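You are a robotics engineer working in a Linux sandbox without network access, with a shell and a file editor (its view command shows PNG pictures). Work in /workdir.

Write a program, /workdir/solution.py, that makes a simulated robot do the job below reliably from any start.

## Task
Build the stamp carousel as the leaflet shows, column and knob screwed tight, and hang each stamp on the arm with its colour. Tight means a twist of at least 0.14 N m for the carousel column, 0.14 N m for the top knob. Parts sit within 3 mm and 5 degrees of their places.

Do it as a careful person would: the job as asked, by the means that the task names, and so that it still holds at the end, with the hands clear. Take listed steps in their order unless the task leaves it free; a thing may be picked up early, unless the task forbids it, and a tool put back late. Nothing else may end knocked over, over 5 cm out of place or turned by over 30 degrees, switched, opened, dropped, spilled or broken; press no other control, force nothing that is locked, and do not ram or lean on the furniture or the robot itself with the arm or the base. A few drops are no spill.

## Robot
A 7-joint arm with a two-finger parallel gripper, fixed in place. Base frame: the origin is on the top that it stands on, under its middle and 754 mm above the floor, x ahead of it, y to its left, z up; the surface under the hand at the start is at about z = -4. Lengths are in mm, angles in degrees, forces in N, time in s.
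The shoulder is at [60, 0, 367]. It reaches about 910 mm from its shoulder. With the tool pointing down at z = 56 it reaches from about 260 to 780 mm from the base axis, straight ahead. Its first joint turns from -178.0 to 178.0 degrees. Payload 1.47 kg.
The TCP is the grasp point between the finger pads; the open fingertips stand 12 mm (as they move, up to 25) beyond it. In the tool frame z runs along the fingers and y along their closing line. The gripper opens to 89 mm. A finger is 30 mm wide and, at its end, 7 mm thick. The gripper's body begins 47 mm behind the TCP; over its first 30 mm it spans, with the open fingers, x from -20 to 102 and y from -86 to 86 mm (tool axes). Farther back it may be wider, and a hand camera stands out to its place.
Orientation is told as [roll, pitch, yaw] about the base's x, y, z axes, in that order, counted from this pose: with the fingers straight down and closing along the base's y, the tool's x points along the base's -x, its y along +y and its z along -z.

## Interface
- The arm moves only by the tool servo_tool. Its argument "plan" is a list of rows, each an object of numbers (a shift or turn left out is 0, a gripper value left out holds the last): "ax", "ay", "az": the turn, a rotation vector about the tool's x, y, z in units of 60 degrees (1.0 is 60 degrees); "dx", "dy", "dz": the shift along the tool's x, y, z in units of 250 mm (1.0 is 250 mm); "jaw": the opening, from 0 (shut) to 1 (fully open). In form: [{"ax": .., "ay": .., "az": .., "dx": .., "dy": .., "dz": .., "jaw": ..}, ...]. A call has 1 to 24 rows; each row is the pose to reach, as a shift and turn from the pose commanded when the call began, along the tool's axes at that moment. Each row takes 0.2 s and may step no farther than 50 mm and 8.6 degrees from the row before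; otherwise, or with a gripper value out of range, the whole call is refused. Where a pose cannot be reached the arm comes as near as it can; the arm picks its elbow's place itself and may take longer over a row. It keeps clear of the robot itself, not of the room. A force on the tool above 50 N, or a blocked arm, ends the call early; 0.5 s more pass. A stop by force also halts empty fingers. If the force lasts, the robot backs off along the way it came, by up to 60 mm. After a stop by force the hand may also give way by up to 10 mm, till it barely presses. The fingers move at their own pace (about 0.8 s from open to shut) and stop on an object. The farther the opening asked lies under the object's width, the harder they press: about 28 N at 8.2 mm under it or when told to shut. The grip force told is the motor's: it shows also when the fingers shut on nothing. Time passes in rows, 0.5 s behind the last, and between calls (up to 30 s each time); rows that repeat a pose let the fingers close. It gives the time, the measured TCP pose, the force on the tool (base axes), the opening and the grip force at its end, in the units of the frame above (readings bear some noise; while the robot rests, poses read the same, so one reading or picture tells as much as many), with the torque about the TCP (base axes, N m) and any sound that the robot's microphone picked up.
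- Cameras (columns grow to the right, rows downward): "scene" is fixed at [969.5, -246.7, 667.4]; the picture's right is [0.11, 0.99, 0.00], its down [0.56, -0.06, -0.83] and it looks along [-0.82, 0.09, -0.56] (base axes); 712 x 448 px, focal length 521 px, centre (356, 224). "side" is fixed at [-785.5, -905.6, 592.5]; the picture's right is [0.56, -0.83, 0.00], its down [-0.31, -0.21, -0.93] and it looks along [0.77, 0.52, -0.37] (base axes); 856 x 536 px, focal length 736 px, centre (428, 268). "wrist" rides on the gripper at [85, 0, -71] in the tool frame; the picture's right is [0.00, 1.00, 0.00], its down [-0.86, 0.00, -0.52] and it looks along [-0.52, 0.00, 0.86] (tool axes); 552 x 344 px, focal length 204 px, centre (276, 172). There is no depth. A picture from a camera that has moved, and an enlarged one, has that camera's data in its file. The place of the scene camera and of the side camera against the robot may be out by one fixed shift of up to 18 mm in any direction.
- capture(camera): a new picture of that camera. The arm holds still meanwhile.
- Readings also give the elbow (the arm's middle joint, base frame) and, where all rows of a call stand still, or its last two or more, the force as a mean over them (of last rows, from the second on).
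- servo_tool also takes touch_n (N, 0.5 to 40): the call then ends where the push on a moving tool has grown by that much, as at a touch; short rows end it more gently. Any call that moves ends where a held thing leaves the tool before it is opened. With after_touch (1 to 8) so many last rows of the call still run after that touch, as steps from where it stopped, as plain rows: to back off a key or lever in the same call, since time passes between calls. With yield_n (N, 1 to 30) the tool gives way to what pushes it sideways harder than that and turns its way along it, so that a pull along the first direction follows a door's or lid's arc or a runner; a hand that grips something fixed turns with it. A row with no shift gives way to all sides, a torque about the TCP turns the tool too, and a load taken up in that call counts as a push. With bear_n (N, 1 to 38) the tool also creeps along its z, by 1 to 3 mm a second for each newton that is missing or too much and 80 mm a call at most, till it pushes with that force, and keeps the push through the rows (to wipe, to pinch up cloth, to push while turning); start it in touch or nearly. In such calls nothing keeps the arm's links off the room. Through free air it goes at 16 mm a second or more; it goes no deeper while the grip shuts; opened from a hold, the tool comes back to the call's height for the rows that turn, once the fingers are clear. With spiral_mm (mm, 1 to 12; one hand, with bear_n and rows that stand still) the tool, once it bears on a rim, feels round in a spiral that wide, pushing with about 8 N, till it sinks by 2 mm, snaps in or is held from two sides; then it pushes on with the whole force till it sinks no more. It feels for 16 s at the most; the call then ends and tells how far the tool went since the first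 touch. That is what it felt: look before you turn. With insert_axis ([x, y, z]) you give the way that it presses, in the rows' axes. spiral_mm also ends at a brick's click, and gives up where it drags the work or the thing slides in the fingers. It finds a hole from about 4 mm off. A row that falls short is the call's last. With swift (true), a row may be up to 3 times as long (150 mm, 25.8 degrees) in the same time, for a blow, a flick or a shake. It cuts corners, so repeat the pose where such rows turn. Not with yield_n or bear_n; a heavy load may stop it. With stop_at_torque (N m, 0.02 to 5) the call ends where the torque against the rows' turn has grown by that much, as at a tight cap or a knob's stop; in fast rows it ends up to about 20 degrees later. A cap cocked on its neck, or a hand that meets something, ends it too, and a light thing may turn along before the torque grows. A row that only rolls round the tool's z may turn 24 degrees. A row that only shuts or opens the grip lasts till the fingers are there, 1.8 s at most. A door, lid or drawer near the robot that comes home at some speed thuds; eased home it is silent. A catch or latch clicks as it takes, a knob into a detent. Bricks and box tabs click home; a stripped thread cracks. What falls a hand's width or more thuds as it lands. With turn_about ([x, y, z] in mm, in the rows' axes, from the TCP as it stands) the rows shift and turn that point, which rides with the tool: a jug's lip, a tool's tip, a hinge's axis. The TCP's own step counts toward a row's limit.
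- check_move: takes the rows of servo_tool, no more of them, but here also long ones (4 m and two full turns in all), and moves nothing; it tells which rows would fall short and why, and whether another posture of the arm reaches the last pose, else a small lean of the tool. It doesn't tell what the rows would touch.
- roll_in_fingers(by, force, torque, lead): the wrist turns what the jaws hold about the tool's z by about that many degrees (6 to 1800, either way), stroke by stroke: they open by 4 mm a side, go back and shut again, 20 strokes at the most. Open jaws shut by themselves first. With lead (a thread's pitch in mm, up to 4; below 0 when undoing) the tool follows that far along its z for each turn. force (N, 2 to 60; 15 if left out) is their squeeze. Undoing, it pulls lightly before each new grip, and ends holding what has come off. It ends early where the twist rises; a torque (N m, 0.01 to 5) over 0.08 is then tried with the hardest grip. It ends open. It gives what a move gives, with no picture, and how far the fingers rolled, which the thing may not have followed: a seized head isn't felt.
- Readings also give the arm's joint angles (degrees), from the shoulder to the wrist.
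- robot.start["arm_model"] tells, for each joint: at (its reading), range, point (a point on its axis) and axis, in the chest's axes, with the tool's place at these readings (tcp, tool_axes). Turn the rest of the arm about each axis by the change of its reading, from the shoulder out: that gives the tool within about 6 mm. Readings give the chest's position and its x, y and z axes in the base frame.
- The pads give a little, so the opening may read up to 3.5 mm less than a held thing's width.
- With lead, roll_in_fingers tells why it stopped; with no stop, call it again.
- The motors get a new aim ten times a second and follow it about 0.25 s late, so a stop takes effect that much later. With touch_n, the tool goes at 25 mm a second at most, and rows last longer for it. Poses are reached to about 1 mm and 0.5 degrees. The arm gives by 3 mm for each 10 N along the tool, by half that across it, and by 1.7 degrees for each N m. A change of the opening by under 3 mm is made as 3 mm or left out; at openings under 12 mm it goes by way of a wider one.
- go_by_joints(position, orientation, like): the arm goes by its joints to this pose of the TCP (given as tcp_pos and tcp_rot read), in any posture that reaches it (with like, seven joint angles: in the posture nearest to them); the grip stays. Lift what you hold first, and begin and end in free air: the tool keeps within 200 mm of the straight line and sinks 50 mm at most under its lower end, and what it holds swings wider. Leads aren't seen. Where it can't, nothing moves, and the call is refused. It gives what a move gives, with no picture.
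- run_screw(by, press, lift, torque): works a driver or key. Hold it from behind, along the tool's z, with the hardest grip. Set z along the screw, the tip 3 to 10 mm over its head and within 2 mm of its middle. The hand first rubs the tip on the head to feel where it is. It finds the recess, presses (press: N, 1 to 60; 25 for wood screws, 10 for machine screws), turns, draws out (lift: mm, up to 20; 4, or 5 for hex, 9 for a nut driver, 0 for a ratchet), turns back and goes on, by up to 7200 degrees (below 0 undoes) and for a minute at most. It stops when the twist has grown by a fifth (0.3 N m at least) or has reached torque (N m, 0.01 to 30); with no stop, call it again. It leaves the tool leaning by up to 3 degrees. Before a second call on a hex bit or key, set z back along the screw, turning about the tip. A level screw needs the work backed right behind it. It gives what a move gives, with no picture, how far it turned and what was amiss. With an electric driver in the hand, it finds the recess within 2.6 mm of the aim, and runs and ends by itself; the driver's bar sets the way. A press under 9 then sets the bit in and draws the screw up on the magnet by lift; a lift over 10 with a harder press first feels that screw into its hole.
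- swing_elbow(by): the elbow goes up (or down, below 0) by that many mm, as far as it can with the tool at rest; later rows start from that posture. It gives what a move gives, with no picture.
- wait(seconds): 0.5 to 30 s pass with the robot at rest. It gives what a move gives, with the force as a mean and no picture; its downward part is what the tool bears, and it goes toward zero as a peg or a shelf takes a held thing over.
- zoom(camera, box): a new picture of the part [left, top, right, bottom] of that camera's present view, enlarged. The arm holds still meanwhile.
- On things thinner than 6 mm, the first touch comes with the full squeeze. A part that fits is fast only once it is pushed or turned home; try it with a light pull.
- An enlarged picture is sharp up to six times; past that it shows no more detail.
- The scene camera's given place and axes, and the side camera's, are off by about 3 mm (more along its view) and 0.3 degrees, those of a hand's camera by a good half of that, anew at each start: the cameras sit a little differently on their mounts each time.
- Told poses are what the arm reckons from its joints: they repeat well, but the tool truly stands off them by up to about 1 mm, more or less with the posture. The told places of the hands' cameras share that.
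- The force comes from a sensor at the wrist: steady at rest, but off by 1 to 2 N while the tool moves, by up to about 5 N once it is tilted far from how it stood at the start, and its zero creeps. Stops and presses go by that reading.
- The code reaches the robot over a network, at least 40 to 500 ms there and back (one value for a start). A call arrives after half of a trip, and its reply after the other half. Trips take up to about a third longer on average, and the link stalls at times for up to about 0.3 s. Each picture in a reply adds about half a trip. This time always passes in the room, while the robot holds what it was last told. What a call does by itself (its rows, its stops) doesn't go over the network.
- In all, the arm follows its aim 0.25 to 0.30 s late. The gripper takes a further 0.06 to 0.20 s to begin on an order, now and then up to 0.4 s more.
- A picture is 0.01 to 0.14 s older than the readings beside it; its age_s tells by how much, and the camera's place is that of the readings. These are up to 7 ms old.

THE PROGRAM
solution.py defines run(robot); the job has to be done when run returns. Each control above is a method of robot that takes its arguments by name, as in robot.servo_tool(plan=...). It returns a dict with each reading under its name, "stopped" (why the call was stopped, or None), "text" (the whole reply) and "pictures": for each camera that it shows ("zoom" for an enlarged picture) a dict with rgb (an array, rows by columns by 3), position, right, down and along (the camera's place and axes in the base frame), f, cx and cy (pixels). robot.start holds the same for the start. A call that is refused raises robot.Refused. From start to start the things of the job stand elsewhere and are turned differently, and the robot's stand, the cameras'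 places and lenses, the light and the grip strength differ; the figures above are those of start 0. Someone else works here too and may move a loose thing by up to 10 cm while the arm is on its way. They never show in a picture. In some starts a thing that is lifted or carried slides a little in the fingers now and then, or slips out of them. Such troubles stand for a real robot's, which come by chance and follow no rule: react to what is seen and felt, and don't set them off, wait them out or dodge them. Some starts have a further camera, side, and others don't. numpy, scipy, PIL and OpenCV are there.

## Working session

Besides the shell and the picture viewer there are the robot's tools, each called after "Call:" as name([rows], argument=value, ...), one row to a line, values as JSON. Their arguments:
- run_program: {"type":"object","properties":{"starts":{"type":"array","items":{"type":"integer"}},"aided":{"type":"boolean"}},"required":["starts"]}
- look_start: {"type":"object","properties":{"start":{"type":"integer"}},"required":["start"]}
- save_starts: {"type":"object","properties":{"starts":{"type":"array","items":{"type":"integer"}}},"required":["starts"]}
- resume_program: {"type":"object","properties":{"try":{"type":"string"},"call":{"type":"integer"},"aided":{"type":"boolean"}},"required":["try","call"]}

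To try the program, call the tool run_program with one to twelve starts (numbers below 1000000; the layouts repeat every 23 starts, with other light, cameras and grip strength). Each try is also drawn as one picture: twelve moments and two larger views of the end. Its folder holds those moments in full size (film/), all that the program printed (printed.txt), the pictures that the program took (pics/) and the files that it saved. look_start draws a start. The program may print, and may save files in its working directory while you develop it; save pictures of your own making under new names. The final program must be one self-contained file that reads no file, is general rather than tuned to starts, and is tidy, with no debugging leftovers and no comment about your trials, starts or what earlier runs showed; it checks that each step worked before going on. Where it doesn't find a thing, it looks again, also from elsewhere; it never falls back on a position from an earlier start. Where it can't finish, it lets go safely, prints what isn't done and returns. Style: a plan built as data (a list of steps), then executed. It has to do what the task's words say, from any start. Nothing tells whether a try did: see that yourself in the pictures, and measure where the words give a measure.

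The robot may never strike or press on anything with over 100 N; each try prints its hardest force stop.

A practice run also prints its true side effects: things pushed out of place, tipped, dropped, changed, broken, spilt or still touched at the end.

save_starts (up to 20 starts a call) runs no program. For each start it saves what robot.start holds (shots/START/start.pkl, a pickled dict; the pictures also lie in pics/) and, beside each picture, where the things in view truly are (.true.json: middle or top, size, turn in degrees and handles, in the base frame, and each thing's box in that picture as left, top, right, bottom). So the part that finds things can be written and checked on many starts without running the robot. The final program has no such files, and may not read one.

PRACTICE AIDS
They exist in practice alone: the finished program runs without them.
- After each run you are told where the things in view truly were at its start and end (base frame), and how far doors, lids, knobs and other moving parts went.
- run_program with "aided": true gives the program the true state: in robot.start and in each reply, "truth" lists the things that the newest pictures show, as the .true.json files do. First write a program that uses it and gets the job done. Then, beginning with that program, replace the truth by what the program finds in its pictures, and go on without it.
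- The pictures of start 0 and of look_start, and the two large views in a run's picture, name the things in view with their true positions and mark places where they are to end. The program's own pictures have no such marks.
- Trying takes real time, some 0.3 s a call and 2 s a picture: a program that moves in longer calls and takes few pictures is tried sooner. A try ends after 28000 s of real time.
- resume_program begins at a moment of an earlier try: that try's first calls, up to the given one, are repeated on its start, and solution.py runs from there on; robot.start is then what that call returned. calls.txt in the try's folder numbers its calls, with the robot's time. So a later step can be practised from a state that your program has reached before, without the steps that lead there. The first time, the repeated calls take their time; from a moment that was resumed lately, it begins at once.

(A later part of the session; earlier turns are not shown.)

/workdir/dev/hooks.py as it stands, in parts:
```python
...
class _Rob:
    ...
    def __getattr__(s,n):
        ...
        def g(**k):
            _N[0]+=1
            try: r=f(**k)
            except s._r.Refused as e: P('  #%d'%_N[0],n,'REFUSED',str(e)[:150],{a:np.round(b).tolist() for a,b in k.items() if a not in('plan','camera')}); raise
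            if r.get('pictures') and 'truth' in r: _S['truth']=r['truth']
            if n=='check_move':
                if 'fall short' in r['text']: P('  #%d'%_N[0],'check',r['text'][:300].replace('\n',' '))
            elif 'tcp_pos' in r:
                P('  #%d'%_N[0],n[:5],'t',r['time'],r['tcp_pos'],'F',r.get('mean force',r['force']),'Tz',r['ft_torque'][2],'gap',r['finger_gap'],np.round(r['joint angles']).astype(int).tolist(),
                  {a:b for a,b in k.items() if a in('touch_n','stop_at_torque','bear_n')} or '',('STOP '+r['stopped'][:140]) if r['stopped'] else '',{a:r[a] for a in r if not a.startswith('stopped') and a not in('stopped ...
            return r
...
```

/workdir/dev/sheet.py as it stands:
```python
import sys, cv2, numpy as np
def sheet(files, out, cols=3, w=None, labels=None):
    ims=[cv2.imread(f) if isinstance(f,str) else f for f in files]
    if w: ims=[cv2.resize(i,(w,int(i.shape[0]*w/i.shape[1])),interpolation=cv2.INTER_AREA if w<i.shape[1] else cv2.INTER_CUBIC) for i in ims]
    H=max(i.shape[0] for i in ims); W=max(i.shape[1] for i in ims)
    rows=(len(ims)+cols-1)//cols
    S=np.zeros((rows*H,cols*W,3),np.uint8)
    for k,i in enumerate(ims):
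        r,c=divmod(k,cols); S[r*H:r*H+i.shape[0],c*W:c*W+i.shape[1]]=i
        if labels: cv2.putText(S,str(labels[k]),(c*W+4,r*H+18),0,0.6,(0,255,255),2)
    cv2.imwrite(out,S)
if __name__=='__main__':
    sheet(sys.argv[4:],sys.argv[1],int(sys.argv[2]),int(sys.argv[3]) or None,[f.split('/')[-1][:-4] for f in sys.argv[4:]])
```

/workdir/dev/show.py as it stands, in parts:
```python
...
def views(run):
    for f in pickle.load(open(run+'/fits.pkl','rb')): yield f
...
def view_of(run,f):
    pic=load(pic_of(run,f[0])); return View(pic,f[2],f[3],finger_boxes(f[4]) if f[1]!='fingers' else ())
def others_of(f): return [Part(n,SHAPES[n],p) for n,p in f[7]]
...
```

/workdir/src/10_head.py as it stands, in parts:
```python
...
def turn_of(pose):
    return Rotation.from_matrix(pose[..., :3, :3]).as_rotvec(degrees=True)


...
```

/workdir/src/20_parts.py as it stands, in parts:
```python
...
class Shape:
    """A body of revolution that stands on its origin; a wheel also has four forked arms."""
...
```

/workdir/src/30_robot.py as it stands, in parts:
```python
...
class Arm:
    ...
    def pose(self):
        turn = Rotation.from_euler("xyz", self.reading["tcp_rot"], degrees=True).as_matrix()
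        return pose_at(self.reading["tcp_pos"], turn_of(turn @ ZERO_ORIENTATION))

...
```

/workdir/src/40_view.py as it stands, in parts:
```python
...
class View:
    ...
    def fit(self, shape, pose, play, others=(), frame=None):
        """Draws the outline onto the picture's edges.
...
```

View /workdir/dev/a.png

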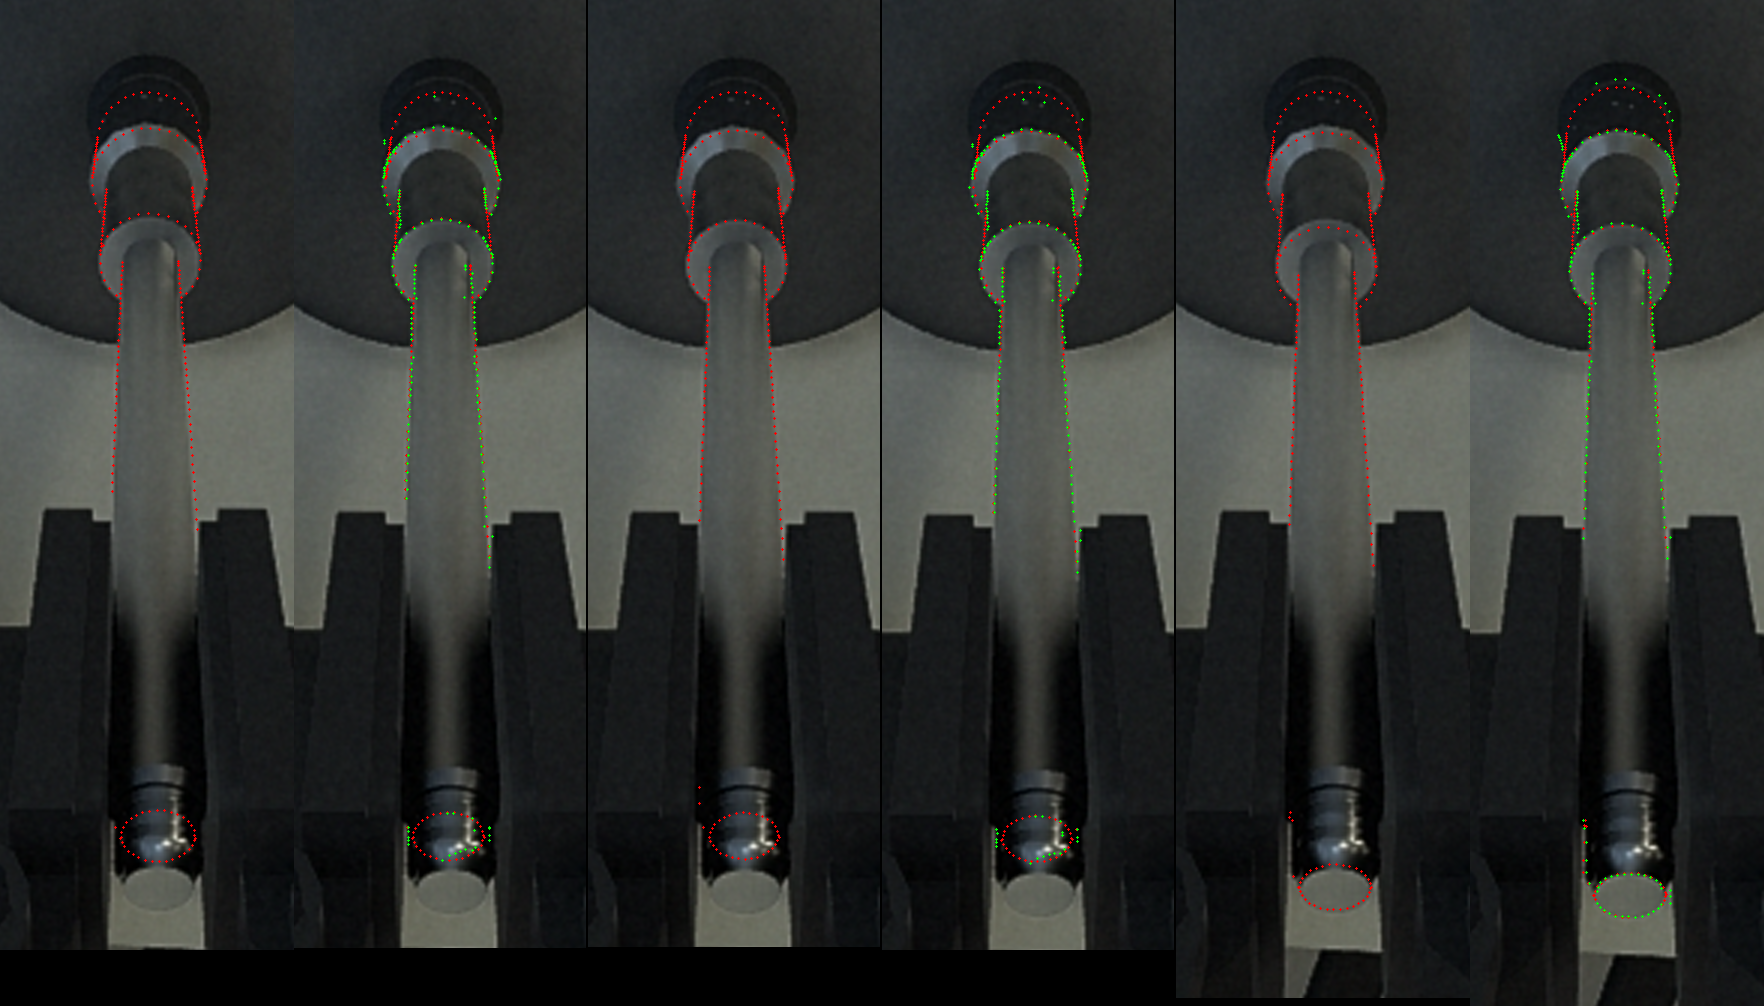

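```bash
cd /workdir && ls runs/020_start4/pics | grep wrist.png | tr '\n' ' '; ls runs/020_start0/pics | grep -c png; ./lg 020_start4 '#3 ' 60 100 | grep -E "ENTER|examine" | tr '\n' ';'; cd dev; python -c "
from PIL import Image
a=Image.new('RGB',(1104,344))
for k,n in enumerate(('004','067')): a.paste(Image.open('../runs/020_start4/pics/%s_wrist.png'%n),(552*k,0))
a.save('a.png')"
```

```text
000_wrist.png 004_wrist.png 020_wrist.png 031_wrist.png 036_wrist.png 042_wrist.png 048_wrist.png 055_wrist.png 060_wrist.png 063_wrist.png 069_wrist.png 071_wrist.png 073_wrist.png 077_wrist.png 081_wrist.png 084_wrist.png 086_wrist.png 089_wrist.png 091_wrist.png 094_wrist.png 099_wrist.png 105_wrist.png 110_wrist.png 114_wrist.png 119_wrist.png 121_wrist.png 123_wrist.png 127_wrist.png 130_wrist.png 134_wrist.png 136_wrist.png 138_wrist.png 140_wrist.png 144_wrist.png 148_wrist.png 154_wrist.png 158_wrist.png 162_wrist.png 166_wrist.png 169_wrist.png 172_wrist.png 176_wrist.png 180_wrist.png 161
examine Lstamp [72. -396. -4.];ENTER True ['orange stamp'];examine Lstamp [147. -284. -4.];ENTER True ['blue stamp'];examine Lstamp [282. -734. -4.];ENTER True ['teal stamp'];examine Lstamp [124. -340. -4.];ENTER True ['purple stamp'];examine Lstamp [319. -614. -4.];ENTER True ['yellow stamp'];examine Lstamp [68. -569. -4.];ENTER True ['blue stamp','green stamp'];examine Lstamp [195. -479. -4.];ENTER True ['white stamp'];examine large wheel [-388. -314. -4.];examine large wheel [351. -460. -4.];ENTER True ['small wheel'];examine large wheel [-344. -225. -4.];examine large wheel [318. -489. -4.];examine large wheel [318. -436. -4.];examine foot [283. -267. -4.];ENTER True ['foot'];examine Lstamp [227. -95. -2.];examine Lstamp [261. -76. -2.];examine Lstamp [291. -72. -2.];examine Lstamp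 [467. -106. -2.];Traceback (most recent call last):
  File "<string>", line 4, in <module>
    for k,n in enumerate(('004','067')): a.paste(Image.open('../runs/020_start4/pics/%s_wrist.png'%n),(552*k,0))
                                                 ~~~~~~~~~~^^^^^^^^^^^^^^^^^^^^^^^^^^^^^^^^^^^^^^^^^^
    fp = builtins.open(filename, "rb")
FileNotFoundError: [Errno 2] No such file or directory: '../runs/020_start4/pics/067_wrist.png'
```

```bash
cd /workdir/dev; cat show.py v.py; python -c "
from PIL import Image
a=Image.new('RGB',(1104,344))
for k,n in enumerate(('004','020')): a.paste(Image.open('../runs/020_start4/pics/%s_wrist.png'%n),(552*k,0))
a.save('a.png')"
```

```text
"""show.py run N[:k] ... : overlay the fits made on picture N"""
from v import *
from util import load
def views(run):
    for f in pickle.load(open(run+'/fits.pkl','rb')): yield f
SH={'Lstamp':LARGE_STAMP,'Sstamp':SMALL_STAMP,'fingers':OpenFingers(),**SHAPES}
def pic_of(run,n):
    calls=[int(l.split()[0]) for l in open(run+'/calls.txt') if 'zoom' in l or 'capture' in l]
    files=sorted((f for f in glob.glob(run+'/pics/*.png') if '/000_' not in f),key=lambda f:int(f.split('/')[-1].split('_')[0]))
    return files[calls.index(n)]
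def view_of(run,f):
    pic=load(pic_of(run,f[0])); return View(pic,f[2],f[3],finger_boxes(f[4]) if f[1]!='fingers' else ())
def others_of(f): return [Part(n,SHAPES[n],p) for n,p in f[7]]
if __name__=='__main__':
    ims=[];lab=[]
    for a in sys.argv[1:]:
        if 'start' in a: run='/workdir/runs/'+a; F=list(views(run)); continue
        n,_,k=a.partition(':'); c=[f for f in F if f[0]==int(n)]
        if not c: ims.append(cv2.imread(pic_of(run,int(n)))); lab.append(n); continue
        f=c[int(k)] if k else max(c,key=lambda f:f[10])
        v=view_of(run,f); v.image=255*(v.image/255)**.75
        ims.append(cv2.resize(draw(v,SH[f[1]],f[9],None,others_of(f),up=2),None,fx=.5,fy=.5,interpolation=cv2.INTER_AREA)); lab.append(f'{n} {f[1]} {f[10]:.2f}')
    sheet(ims,'/workdir/dev/a.png',min(3,len(ims)),None,lab)
import sys,glob,pickle,time
sys.path.insert(0,'/workdir/dev')
from sheet import sheet
import numpy as np
np.set_printoptions(precision=2,suppress=True,linewidth=170)
exec(compile(''.join(open(f).read() for f in sorted(glob.glob('/workdir/src/*.py'))),'sol','exec'))
RUNS={int(f.split('start')[1].split('/')[0]):f for f in sorted(glob.glob('/workdir/runs/011_start*/views.pkl'))}
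def data(i):
    out,tr,st=pickle.load(open(RUNS[i],'rb'))
    class R: start=st
    mount=inv(Arm(R).pose)@camera_pose(st['pictures']['wrist'])
    return out,tr,st,mount
def shape_of(t):
    n=t['name']
    if 'stamp' in n: return LARGE_STAMP if t['size'][0]>30 else SMALL_STAMP
    for k in SHAPES:
        if k in n: return SHAPES[k]
def pose_of(t):
    return pose_at(t['centre'][:2]+[t['foot_top_z'][0]],t['yaw']*UP)
def draw(view,shape,pose,s=None,others=(),up=1,crop=None):
    im=cv2.resize(view.image.astype(np.uint8)[:,:,::-1],None,fx=up,fy=up,interpolation=cv2.INTER_CUBIC).copy()
    _,px,n,sh=view.edges(shape,pose,others,2)
    for p in px: cv2.circle(im,tuple(((p+.5)*up-.5).round().astype(int).tolist()),0 if up<2 else 1,(0,0,255),-1)
    if s is not None and s.pixels is not None:
        for p in s.pixels: cv2.circle(im,tuple(((p+.5)*up-.5).round().astype(int).tolist()),0 if up<2 else 1,(0,255,0),-1)
    if crop and len(px):
        lo=np.maximum((px.min(0)-crop)*up,0).astype(int); hi=((px.max(0)+crop)*up).astype(int); im=im[lo[1]:hi[1],lo[0]:hi[0]]
    return im
```

View /workdir/dev/a.png

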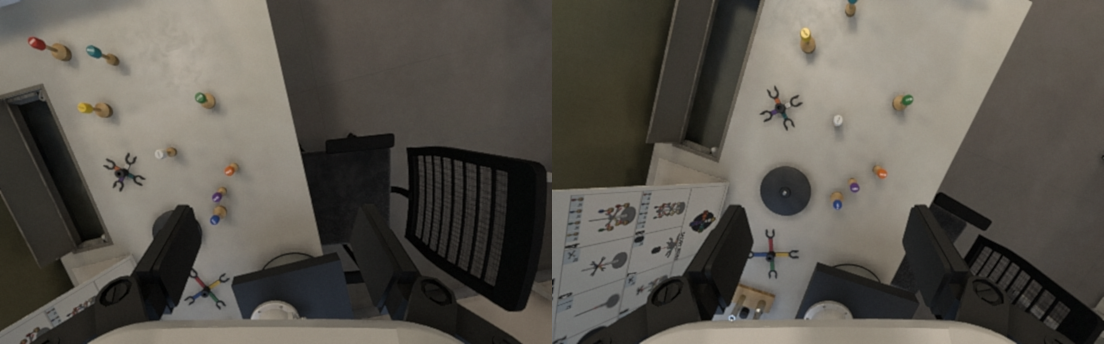

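```bash
cd /workdir && for r in 8 0 7; do echo "== $r"; grep -E "stop_at_torque|STEP tighten" runs/020_start$r/log.txt | sed 's/  */ /g; s/, /,/g; s/.*servo t [0-9.]* //; s/gap.*0.07}//; s/STOP stopped in row \([0-9]*\).*/STOP \1/' ; done
```

```text
== 8
 193 STEP tighten ['column']
[330.8,112.2,178.0] F [-3.1,4.0,0.5] Tz 0.01  
[333.3,111.6,178.7] F [2.8,5.7,-0.1] Tz 0.02  
[331.5,108.4,178.3] F [1.5,-6.0,1.8] Tz 0.02  
[330.7,107.9,178.3] F [1.4,-5.2,-0.1] Tz 0.03  
[329.5,107.9,178.0] F [-4.7,-4.5,2.2] Tz 0.04  
[328.3,109.7,177.0] F [-7.0,0.4,2.3] Tz 0.02  
[329.6,109.1,177.2] F [-1.1,0.5,-0.2] Tz -0.02  STOP 19
 564 STEP tighten ['knob']
[330.9,108.8,236.3] F [-2.4,4.2,-0.9] Tz 0.02  
[332.1,109.4,236.2] F [-0.5,5.8,-0.9] Tz 0.03  
[332.0,109.1,237.0] F [-0.8,6.0,-0.9] Tz 0.02  
[332.3,109.0,236.6] F [2.0,4.7,-0.9] Tz 0.03  
[332.1,108.7,237.0] F [2.9,4.3,0.8] Tz 0.03  
[332.5,108.7,236.7] F [2.6,3.9,-1.3] Tz 0.04  
[332.8,107.9,236.4] F [4.1,3.4,-1.1] Tz 0.03  
[332.6,106.6,236.6] F [2.7,-1.8,-1.1] Tz 0.03  
[330.5,105.5,236.7] F [-1.1,-3.4,0.6] Tz 0.04  
[331.2,106.1,236.4] F [-2.3,-2.7,-1.3] Tz 0.03  
[329.7,106.1,236.0] F [-4.4,-2.1,0.4] Tz 0.04  
[329.1,107.0,236.5] F [-1.2,3.3,-1.1] Tz -0.05  STOP 17
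== 0
 226 STEP tighten ['column']
[224.2,-161.5,177.0] F [4.6,4.1,0.2] Tz 0.02  
[224.3,-162.1,177.3] F [4.2,3.7,0.2] Tz 0.02  
[224.6,-162.0,177.5] F [5.2,4.4,2.0] Tz 0.04  
[224.6,-162.3,177.1] F [5.2,1.0,0.1] Tz 0.05  
[224.7,-162.6,176.2] F [5.0,0.5,0.0] Tz 0.04  
[224.8,-163.1,176.9] F [4.3,0.4,0.2] Tz 0.02  
[223.5,-163.0,177.5] F [-0.5,0.6,0.7] Tz -0.02  STOP 16
 635 STEP tighten ['knob']
[225.6,-166.2,235.4] F [1.2,5.0,1.7] Tz 0.01  
[225.2,-166.9,235.6] F [2.7,3.9,2.4] Tz 0.02  
[224.9,-167.2,235.3] F [3.8,0.9,0.1] Tz 0.01  
[224.9,-167.5,235.7] F [3.6,2.4,0.3] Tz 0.03  
[225.3,-168.1,235.7] F [3.6,-0.5,-0.1] Tz 0.02  
[225.0,-168.0,235.9] F [1.8,-3.0,-0.1] Tz 0.03  
[224.8,-168.4,235.3] F [-1.9,-3.9,0.0] Tz 0.03  
[224.0,-168.3,235.6] F [-3.1,-3.7,0.0] Tz 0.02  
[224.1,-168.4,235.9] F [-3.6,-4.6,2.1] Tz 0.02  
[223.4,-168.5,235.8] F [-4.5,-3.1,1.6] Tz 0.03  
[224.1,-167.7,235.5] F [-4.3,-2.3,0.6] Tz 0.02  
[223.3,-168.3,235.3] F [-1.7,-0.3,-0.2] Tz -0.06  STOP 16
== 7
 397 STEP tighten ['column']
[299.0,-76.2,172.0] F [1.3,4.4,-0.5] Tz 0.01  
[299.1,-76.0,171.8] F [1.5,5.1,-0.5] Tz 0.02  
[299.2,-76.1,172.4] F [1.4,3.9,-0.4] Tz 0.01  
[299.2,-76.3,172.0] F [1.8,5.5,-0.4] Tz 0.01  
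[299.5,-76.4,172.2] F [2.0,6.2,-0.3] Tz 0.01  
[301.0,-77.3,172.2] F [4.3,2.0,-0.4] Tz 0.01  
[300.4,-78.6,172.9] F [0.2,-0.2,-0.3] Tz -0.06  STOP 15
 796 STEP tighten ['knob']
[301.3,-79.0,231.3] F [1.7,3.8,0.1] Tz 0.01  
[301.7,-79.9,231.0] F [3.6,2.4,0.0] Tz 0.01  
[302.1,-80.2,231.6] F [5.4,-0.1,0.8] Tz 0.01  
[302.7,-80.7,231.0] F [2.8,-3.1,-0.1] Tz 0.0  
[302.2,-81.4,231.2] F [1.2,-4.1,-0.1] Tz 0.01  
[300.1,-81.0,231.2] F [-3.1,-3.4,3.4] Tz 0.0  
[299.4,-80.9,230.1] F [-4.5,-2.1,2.3] Tz 0.0  
[299.2,-80.5,229.9] F [-3.6,-3.0,0.2] Tz 0.0  
[300.1,-80.0,230.3] F [-4.1,-1.2,-0.4] Tz -0.01  
[298.9,-79.9,230.5] F [-5.1,-1.3,2.1] Tz 0.01  
[299.3,-80.1,230.0] F [-3.4,2.2,0.4] Tz 0.0  
[299.1,-79.9,229.6] F [-1.5,1.1,0.5] Tz -0.11  STOP 19
```

```bash
cd /workdir && grep -h -B1 "HOLD knob" runs/020_start[018]/log.txt | grep fit | cut -c1-30; grep -h -A12 "STEP tighten \['knob" runs/020_start0/log.txt | grep fit | cut -c1-120; grep -h "fit.* knob q 0.[6-9]" runs/020_start[018]/log.txt | sed 's/  */ /g' | cut -c1-110
```

```text
 615     fit #364 knob q 0.93 
 647     fit #376 knob q 0.91 
 541     fit #354 knob q 0.88 
 640     fit #380 knob q 0.88 [ 224.3 -167.5  213.6] tilt 0.0 yaw -0.0 E [-0.7 -0.5 -2.9] tt 0
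 193 fit #54 knob q 0.95 [300.7 280.2 -9.9] tilt 0.1 yaw 0.5 E [-3.3 -0.8 -6.4] tt 0
 519 fit #295 knob q 0.98 [300.6 281.1 -10.2] tilt 0.1 yaw 0.1 E [-3.4 0.1 -6.7] tt 0
 600 fit #349 knob q 0.97 [302.1 284.1 -9.6] tilt 0.1 yaw 0.1 E [-1.9 3.1 -6.1] tt 0
 615 fit #364 knob q 0.93 [ 225.2 -166.4 229.2] tilt 2.5 yaw -0.1 E [-1.4 -0.2 -2.3] tt 0
 640 fit #380 knob q 0.88 [ 224.3 -167.5 213.6] tilt 0.0 yaw -0.0 E [-0.7 -0.5 -2.9] tt 0
 57 fit #26 knob q 0.60 [282.3 -52.2 1.6] tilt 21.9 yaw -116.4 E [ -72.4 -309.8 2.4] tt 0
 67 fit #31 knob q 0.63 [267.9 86.1 4.5] tilt 34.7 yaw -54.5 E [ -82.3 -173.2 4.2] tt 0
 75 fit #38 knob q 0.92 [354.3 254.9 -5.4] tilt 0.0 yaw 0.0 E [ 1.3 0.9 -3.9] tt 0
 141 fit #51 knob q 0.87 [354.5 253.2 -8.2] tilt 0.0 yaw 0.1 E [ 1.5 -0.8 -6.7] tt 0
 489 fit #285 knob q 0.95 [354. 253.6 -7.6] tilt 0.0 yaw 0.1 E [ 1. -0.4 -6.1] tt 0
 631 fit #363 knob q 0.92 [353.6 253. -7.3] tilt 0.0 yaw -0.0 E [ 0.6 -1. -5.8] tt 0
 634 fit #367 knob q 0.92 [353. 254.1 -3.6] tilt 0.0 yaw 0.0 E [-0. 0.1 -2.1] tt 0
 636 fit #369 knob q 0.90 [352.7 254.2 -3.2] tilt 0.0 yaw 0.0 E [-0.3 0.2 -1.7] tt 0
 647 fit #376 knob q 0.91 [ 231. -200.4 231.6] tilt 3.9 yaw 0.0 E [-1.3 -1.1 -1.9] tt 0
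 676 fit #392 knob q 0.93 [ 230.3 -200.2 216.5] tilt 0.0 yaw -0.0 E [ 0.3 -1.2 -2. ] tt 0
 90 fit #46 knob q 0.62 [426.1 407.7 0.5] tilt 19.9 yaw -159.0 E [292.7 -67.4 3.4] tt 0
 159 fit #62 knob q 0.98 [133.1 474.9 -11.8] tilt 0.0 yaw 0.0 E [ 3.1 0.9 -8.3] tt 0
 444 fit #290 knob q 0.92 [132.4 474.6 -14.1] tilt 0.0 yaw 0.1 E [ 2.4 0.6 -10.6] tt 0
 524 fit #341 knob q 0.90 [128. 475.7 -11.7] tilt 0.0 yaw 0.0 E [-2. 1.7 -8.2] tt 0
 527 fit #345 knob q 0.98 [128.7 475.8 -4.7] tilt 0.0 yaw 0.0 E [-1.3 1.8 -1.2] tt 0
 529 fit #347 knob q 0.92 [128.8 475.7 -4.2] tilt 0.0 yaw 0.0 E [-1.2 1.7 -0.7] tt 0
 541 fit #354 knob q 0.88 [331. 108.5 228.1] tilt 3.0 yaw 0.4 E [ 0.1 -1. -1.4] tt 0
 569 fit #370 knob q 0.85 [331.2 107.4 215. ] tilt 0.0 yaw -0.0 E [ 1.2 -0.6 -1.5] tt 0
```

```bash
cd /workdir/dev && python show.py 020_start1 369 376 020_start8 347 354 345 020_start0 364
```

```text
(no output)
```

View /workdir/dev/a.png

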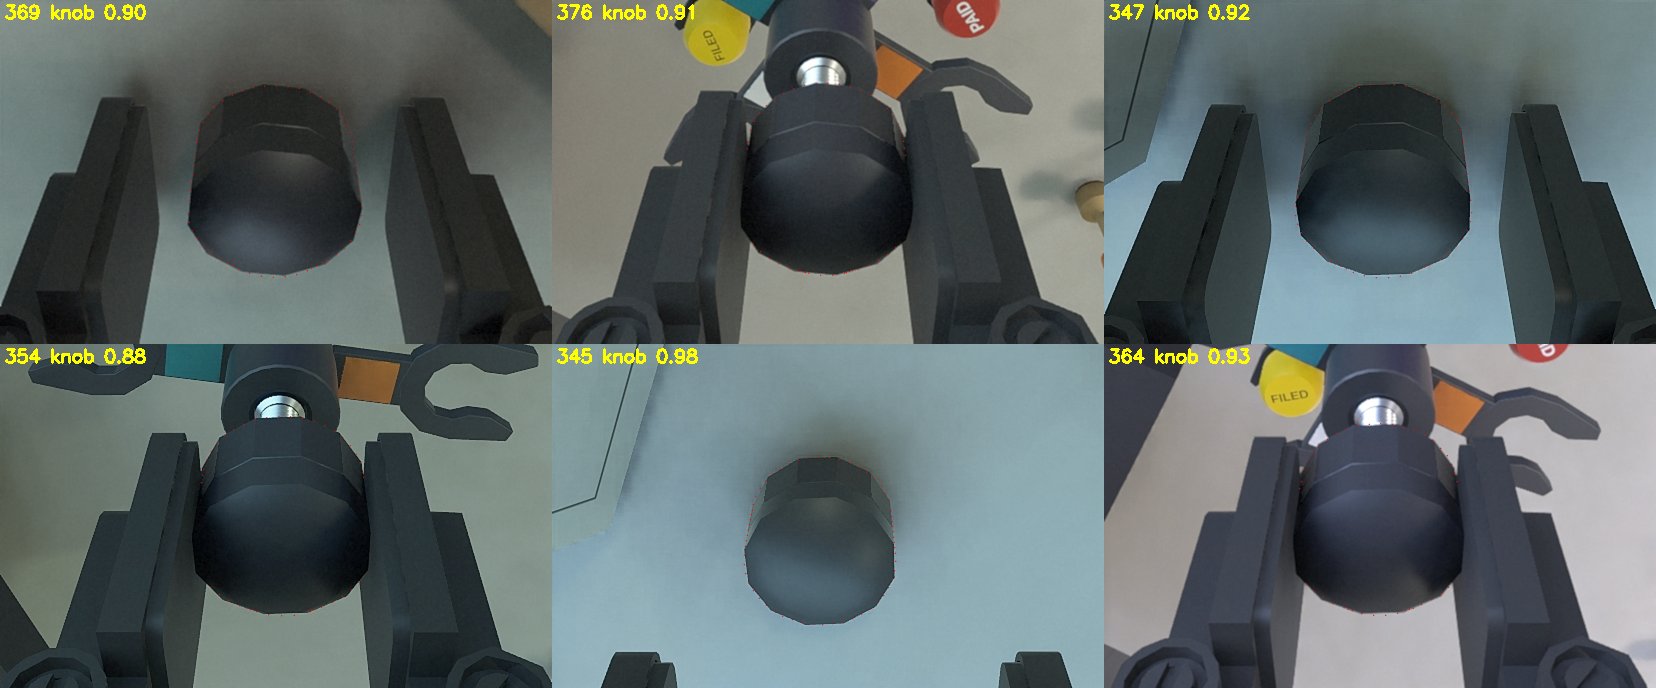

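```bash
cd /workdir/dev && cat > t20.py <<'E'
from show import *
C=[]
for run in ['020_start0','020_start1','020_start7','020_start8','019_start6']:
    run='/workdir/runs/'+run
    for f in views(run):
        if f[1]=='knob' and f[10]>.8:
            v=view_of(run,f); d=norm(v.eye-f[9][:3,3]); C.append((v,f,d))
lev={}
for r,h,dome,rings in [(14,16,((9,21),),0),(13.8,16,((9,21),),0),(13.8,16,((8,21),),0),(13.8,16,((7,21),),0),(13.8,16,((8,21),),1),(13.8,16,((7,21),),1),(13.8,15,((8,21),),1),(13.8,15.5,((8,21),),1),(13.8,17,((7,21),),1),(13.7,16,((8,21),),1)]:
    sh=Shape(((r,0),(r,h),*dome),((r,h),) if rings else ())
    T=[];Z=[];Q=[]
    for v,f,d in C:
        s=v.fit(sh,f[5],f[6],others_of(f),f[8]); Q.append(s.quality)
        if f[8] is not None: T.append(turn_of(inv(f[8])@s.pose@inv(f[5])@f[8])[1])
        elif s.pose[2,3]<50: Z.append((d,s.pose[2,3]))
    Z=np.array(Z)
    print(r,h,dome,rings,'tilt',np.round(T,1),'z near %.1f far %.1f'%(Z[Z[:,0]<150,1].mean(),Z[Z[:,0]>300,1].mean()),'q %.2f min %.2f'%(np.mean(Q),min(Q)))
E
python t20.py
```

```text
14 16 ((9, 21),) 0 tilt [2.3 4.2 3.  3.  3.8] z near -5.8 far -8.8 q 0.87 min 0.40
13.8 16 ((9, 21),) 0 tilt [2.8 4.9 3.3 3.5 3.6] z near -4.8 far -6.7 q 0.87 min 0.47
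13.8 16 ((8, 21),) 0 tilt [1.1 2.1 1.5 1.6 2. ] z near -4.5 far -6.7 q 0.88 min 0.47
13.8 16 ((7, 21),) 0 tilt [1.1 2.1 1.1 1.6 2. ] z near -4.5 far -6.7 q 0.88 min 0.47
13.8 16 ((8, 21),) 1 tilt [-0.7 -0.7 -0.5 -0.4 -0.4] z near -4.5 far -7.0 q 0.82 min 0.38
13.8 16 ((7, 21),) 1 tilt [-0.8 -0.7 -0.6 -0.5 -0.4] z near -4.5 far -7.0 q 0.81 min 0.38
13.8 15 ((8, 21),) 1 tilt [-1.8 -1.9 -1.9 -2.  -1.2] z near -3.4 far -6.0 q 0.78 min 0.36
13.8 15.5 ((8, 21),) 1 tilt [-1.2 -1.3 -1.1 -1.1 -0.9] z near -3.9 far -6.4 q 0.80 min 0.37
13.8 17 ((7, 21),) 1 tilt [0.2 0.2 0.4 0.5 0.4] z near -6.2 far -7.9 q 0.82 min 0.41
13.7 16 ((8, 21),) 1 tilt [-0.6 -0.5 -0.4 -0.3 -0.3] z near -4.0 far -5.7 q 0.82 min 0.39
```

```bash
cd /workdir/dev && cat > t20.py <<'E'
from show import *
C=[]
for run in glob.glob('/workdir/runs/020_*')+glob.glob('/workdir/runs/013_*'):
    try: F=list(views(run))
    except: continue
    for f in F:
        if f[1]=='knob' and f[10]>.55:
            v=view_of(run,f); d=norm(v.eye-f[9][:3,3])
            if d>200: C.append((v,f,d))
for rings in (0,1):
    sh=Shape(((13.7,0),(13.7,16.4),(8.5,21)),((13.7,16.4),) if rings else ())
    print(np.array([100*v.fit(sh,f[9],f[6],others_of(f),f[8]).quality for v,f,d in C]).astype(int))
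E
python t20.py
```

```text
Traceback (most recent call last):
  File "/workdir/dev/t20.py", line 8, in <module>
    v=view_of(run,f); d=norm(v.eye-f[9][:3,3])
  File "/workdir/dev/show.py", line 12, in view_of
    pic=load(pic_of(run,f[0])); return View(pic,f[2],f[3],finger_boxes(f[4]) if f[1]!='fingers' else ())
             ~~~~~~^^^^^^^^^^
  File "/workdir/dev/show.py", line 10, in pic_of
    return files[calls.index(n)]
                 ~~~~~~~~~~~^^^
ValueError: 68 is not in list
```

```bash
cd /workdir/dev && sed -i "s/except s._r.Refused as e: P(/except s._r.Refused as e: _N[0]-=1; P(/" hooks.py && sed -i "s/^    try: F=list(views(run))/    if 'REFUSED' in open(run+'\/log.txt').read(): continue\n&/" t20.py && python t20.py; grep -h REFUSED ../runs/020*/log.txt | cut -c1-220
```

```text
[ 59 100  98  88  93  50  54 100  98  93  91  93  91 100  95  96  62  43  98  88  96  95  61 100 100 100  98  53  59  56 100 100  59  54  50  84]
[50 95 95 84 91 37 49 94 98 95 92 91 83 97 87 97 54 50 88 83 93 92 46 93 95 93 97 40 42 46 91 93 48 53 72 69]
  86   #56 go_by_joints REFUSED it found no way there; nothing moved {'position': [-163.0, 356.0, 440.0], 'orientation': [0.0, 20.0, -58.0], 'like': [122.0, -27.0, 0.0, 131.0, -0.0, 56.0, -0.0]}
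  58   #47 go_by_joints REFUSED it found no way there; nothing moved {'position': [-163.0, 356.0, 440.0], 'orientation': [0.0, 20.0, -58.0], 'like': [122.0, -27.0, 0.0, 131.0, -0.0, 56.0, 0.0]}
 135   #89 go_by_joints REFUSED it found no way there; nothing moved {'position': [-163.0, 356.0, 440.0], 'orientation': [0.0, 20.0, -58.0], 'like': [122.0, -27.0, 0.0, 131.0, -0.0, 56.0, 0.0]}
 203   #131 go_by_joints REFUSED it found no way there; nothing moved {'position': [-163.0, 356.0, 440.0], 'orientation': [0.0, 20.0, -58.0], 'like': [122.0, -27.0, 0.0, 131.0, -0.0, 56.0, 0.0]}
```

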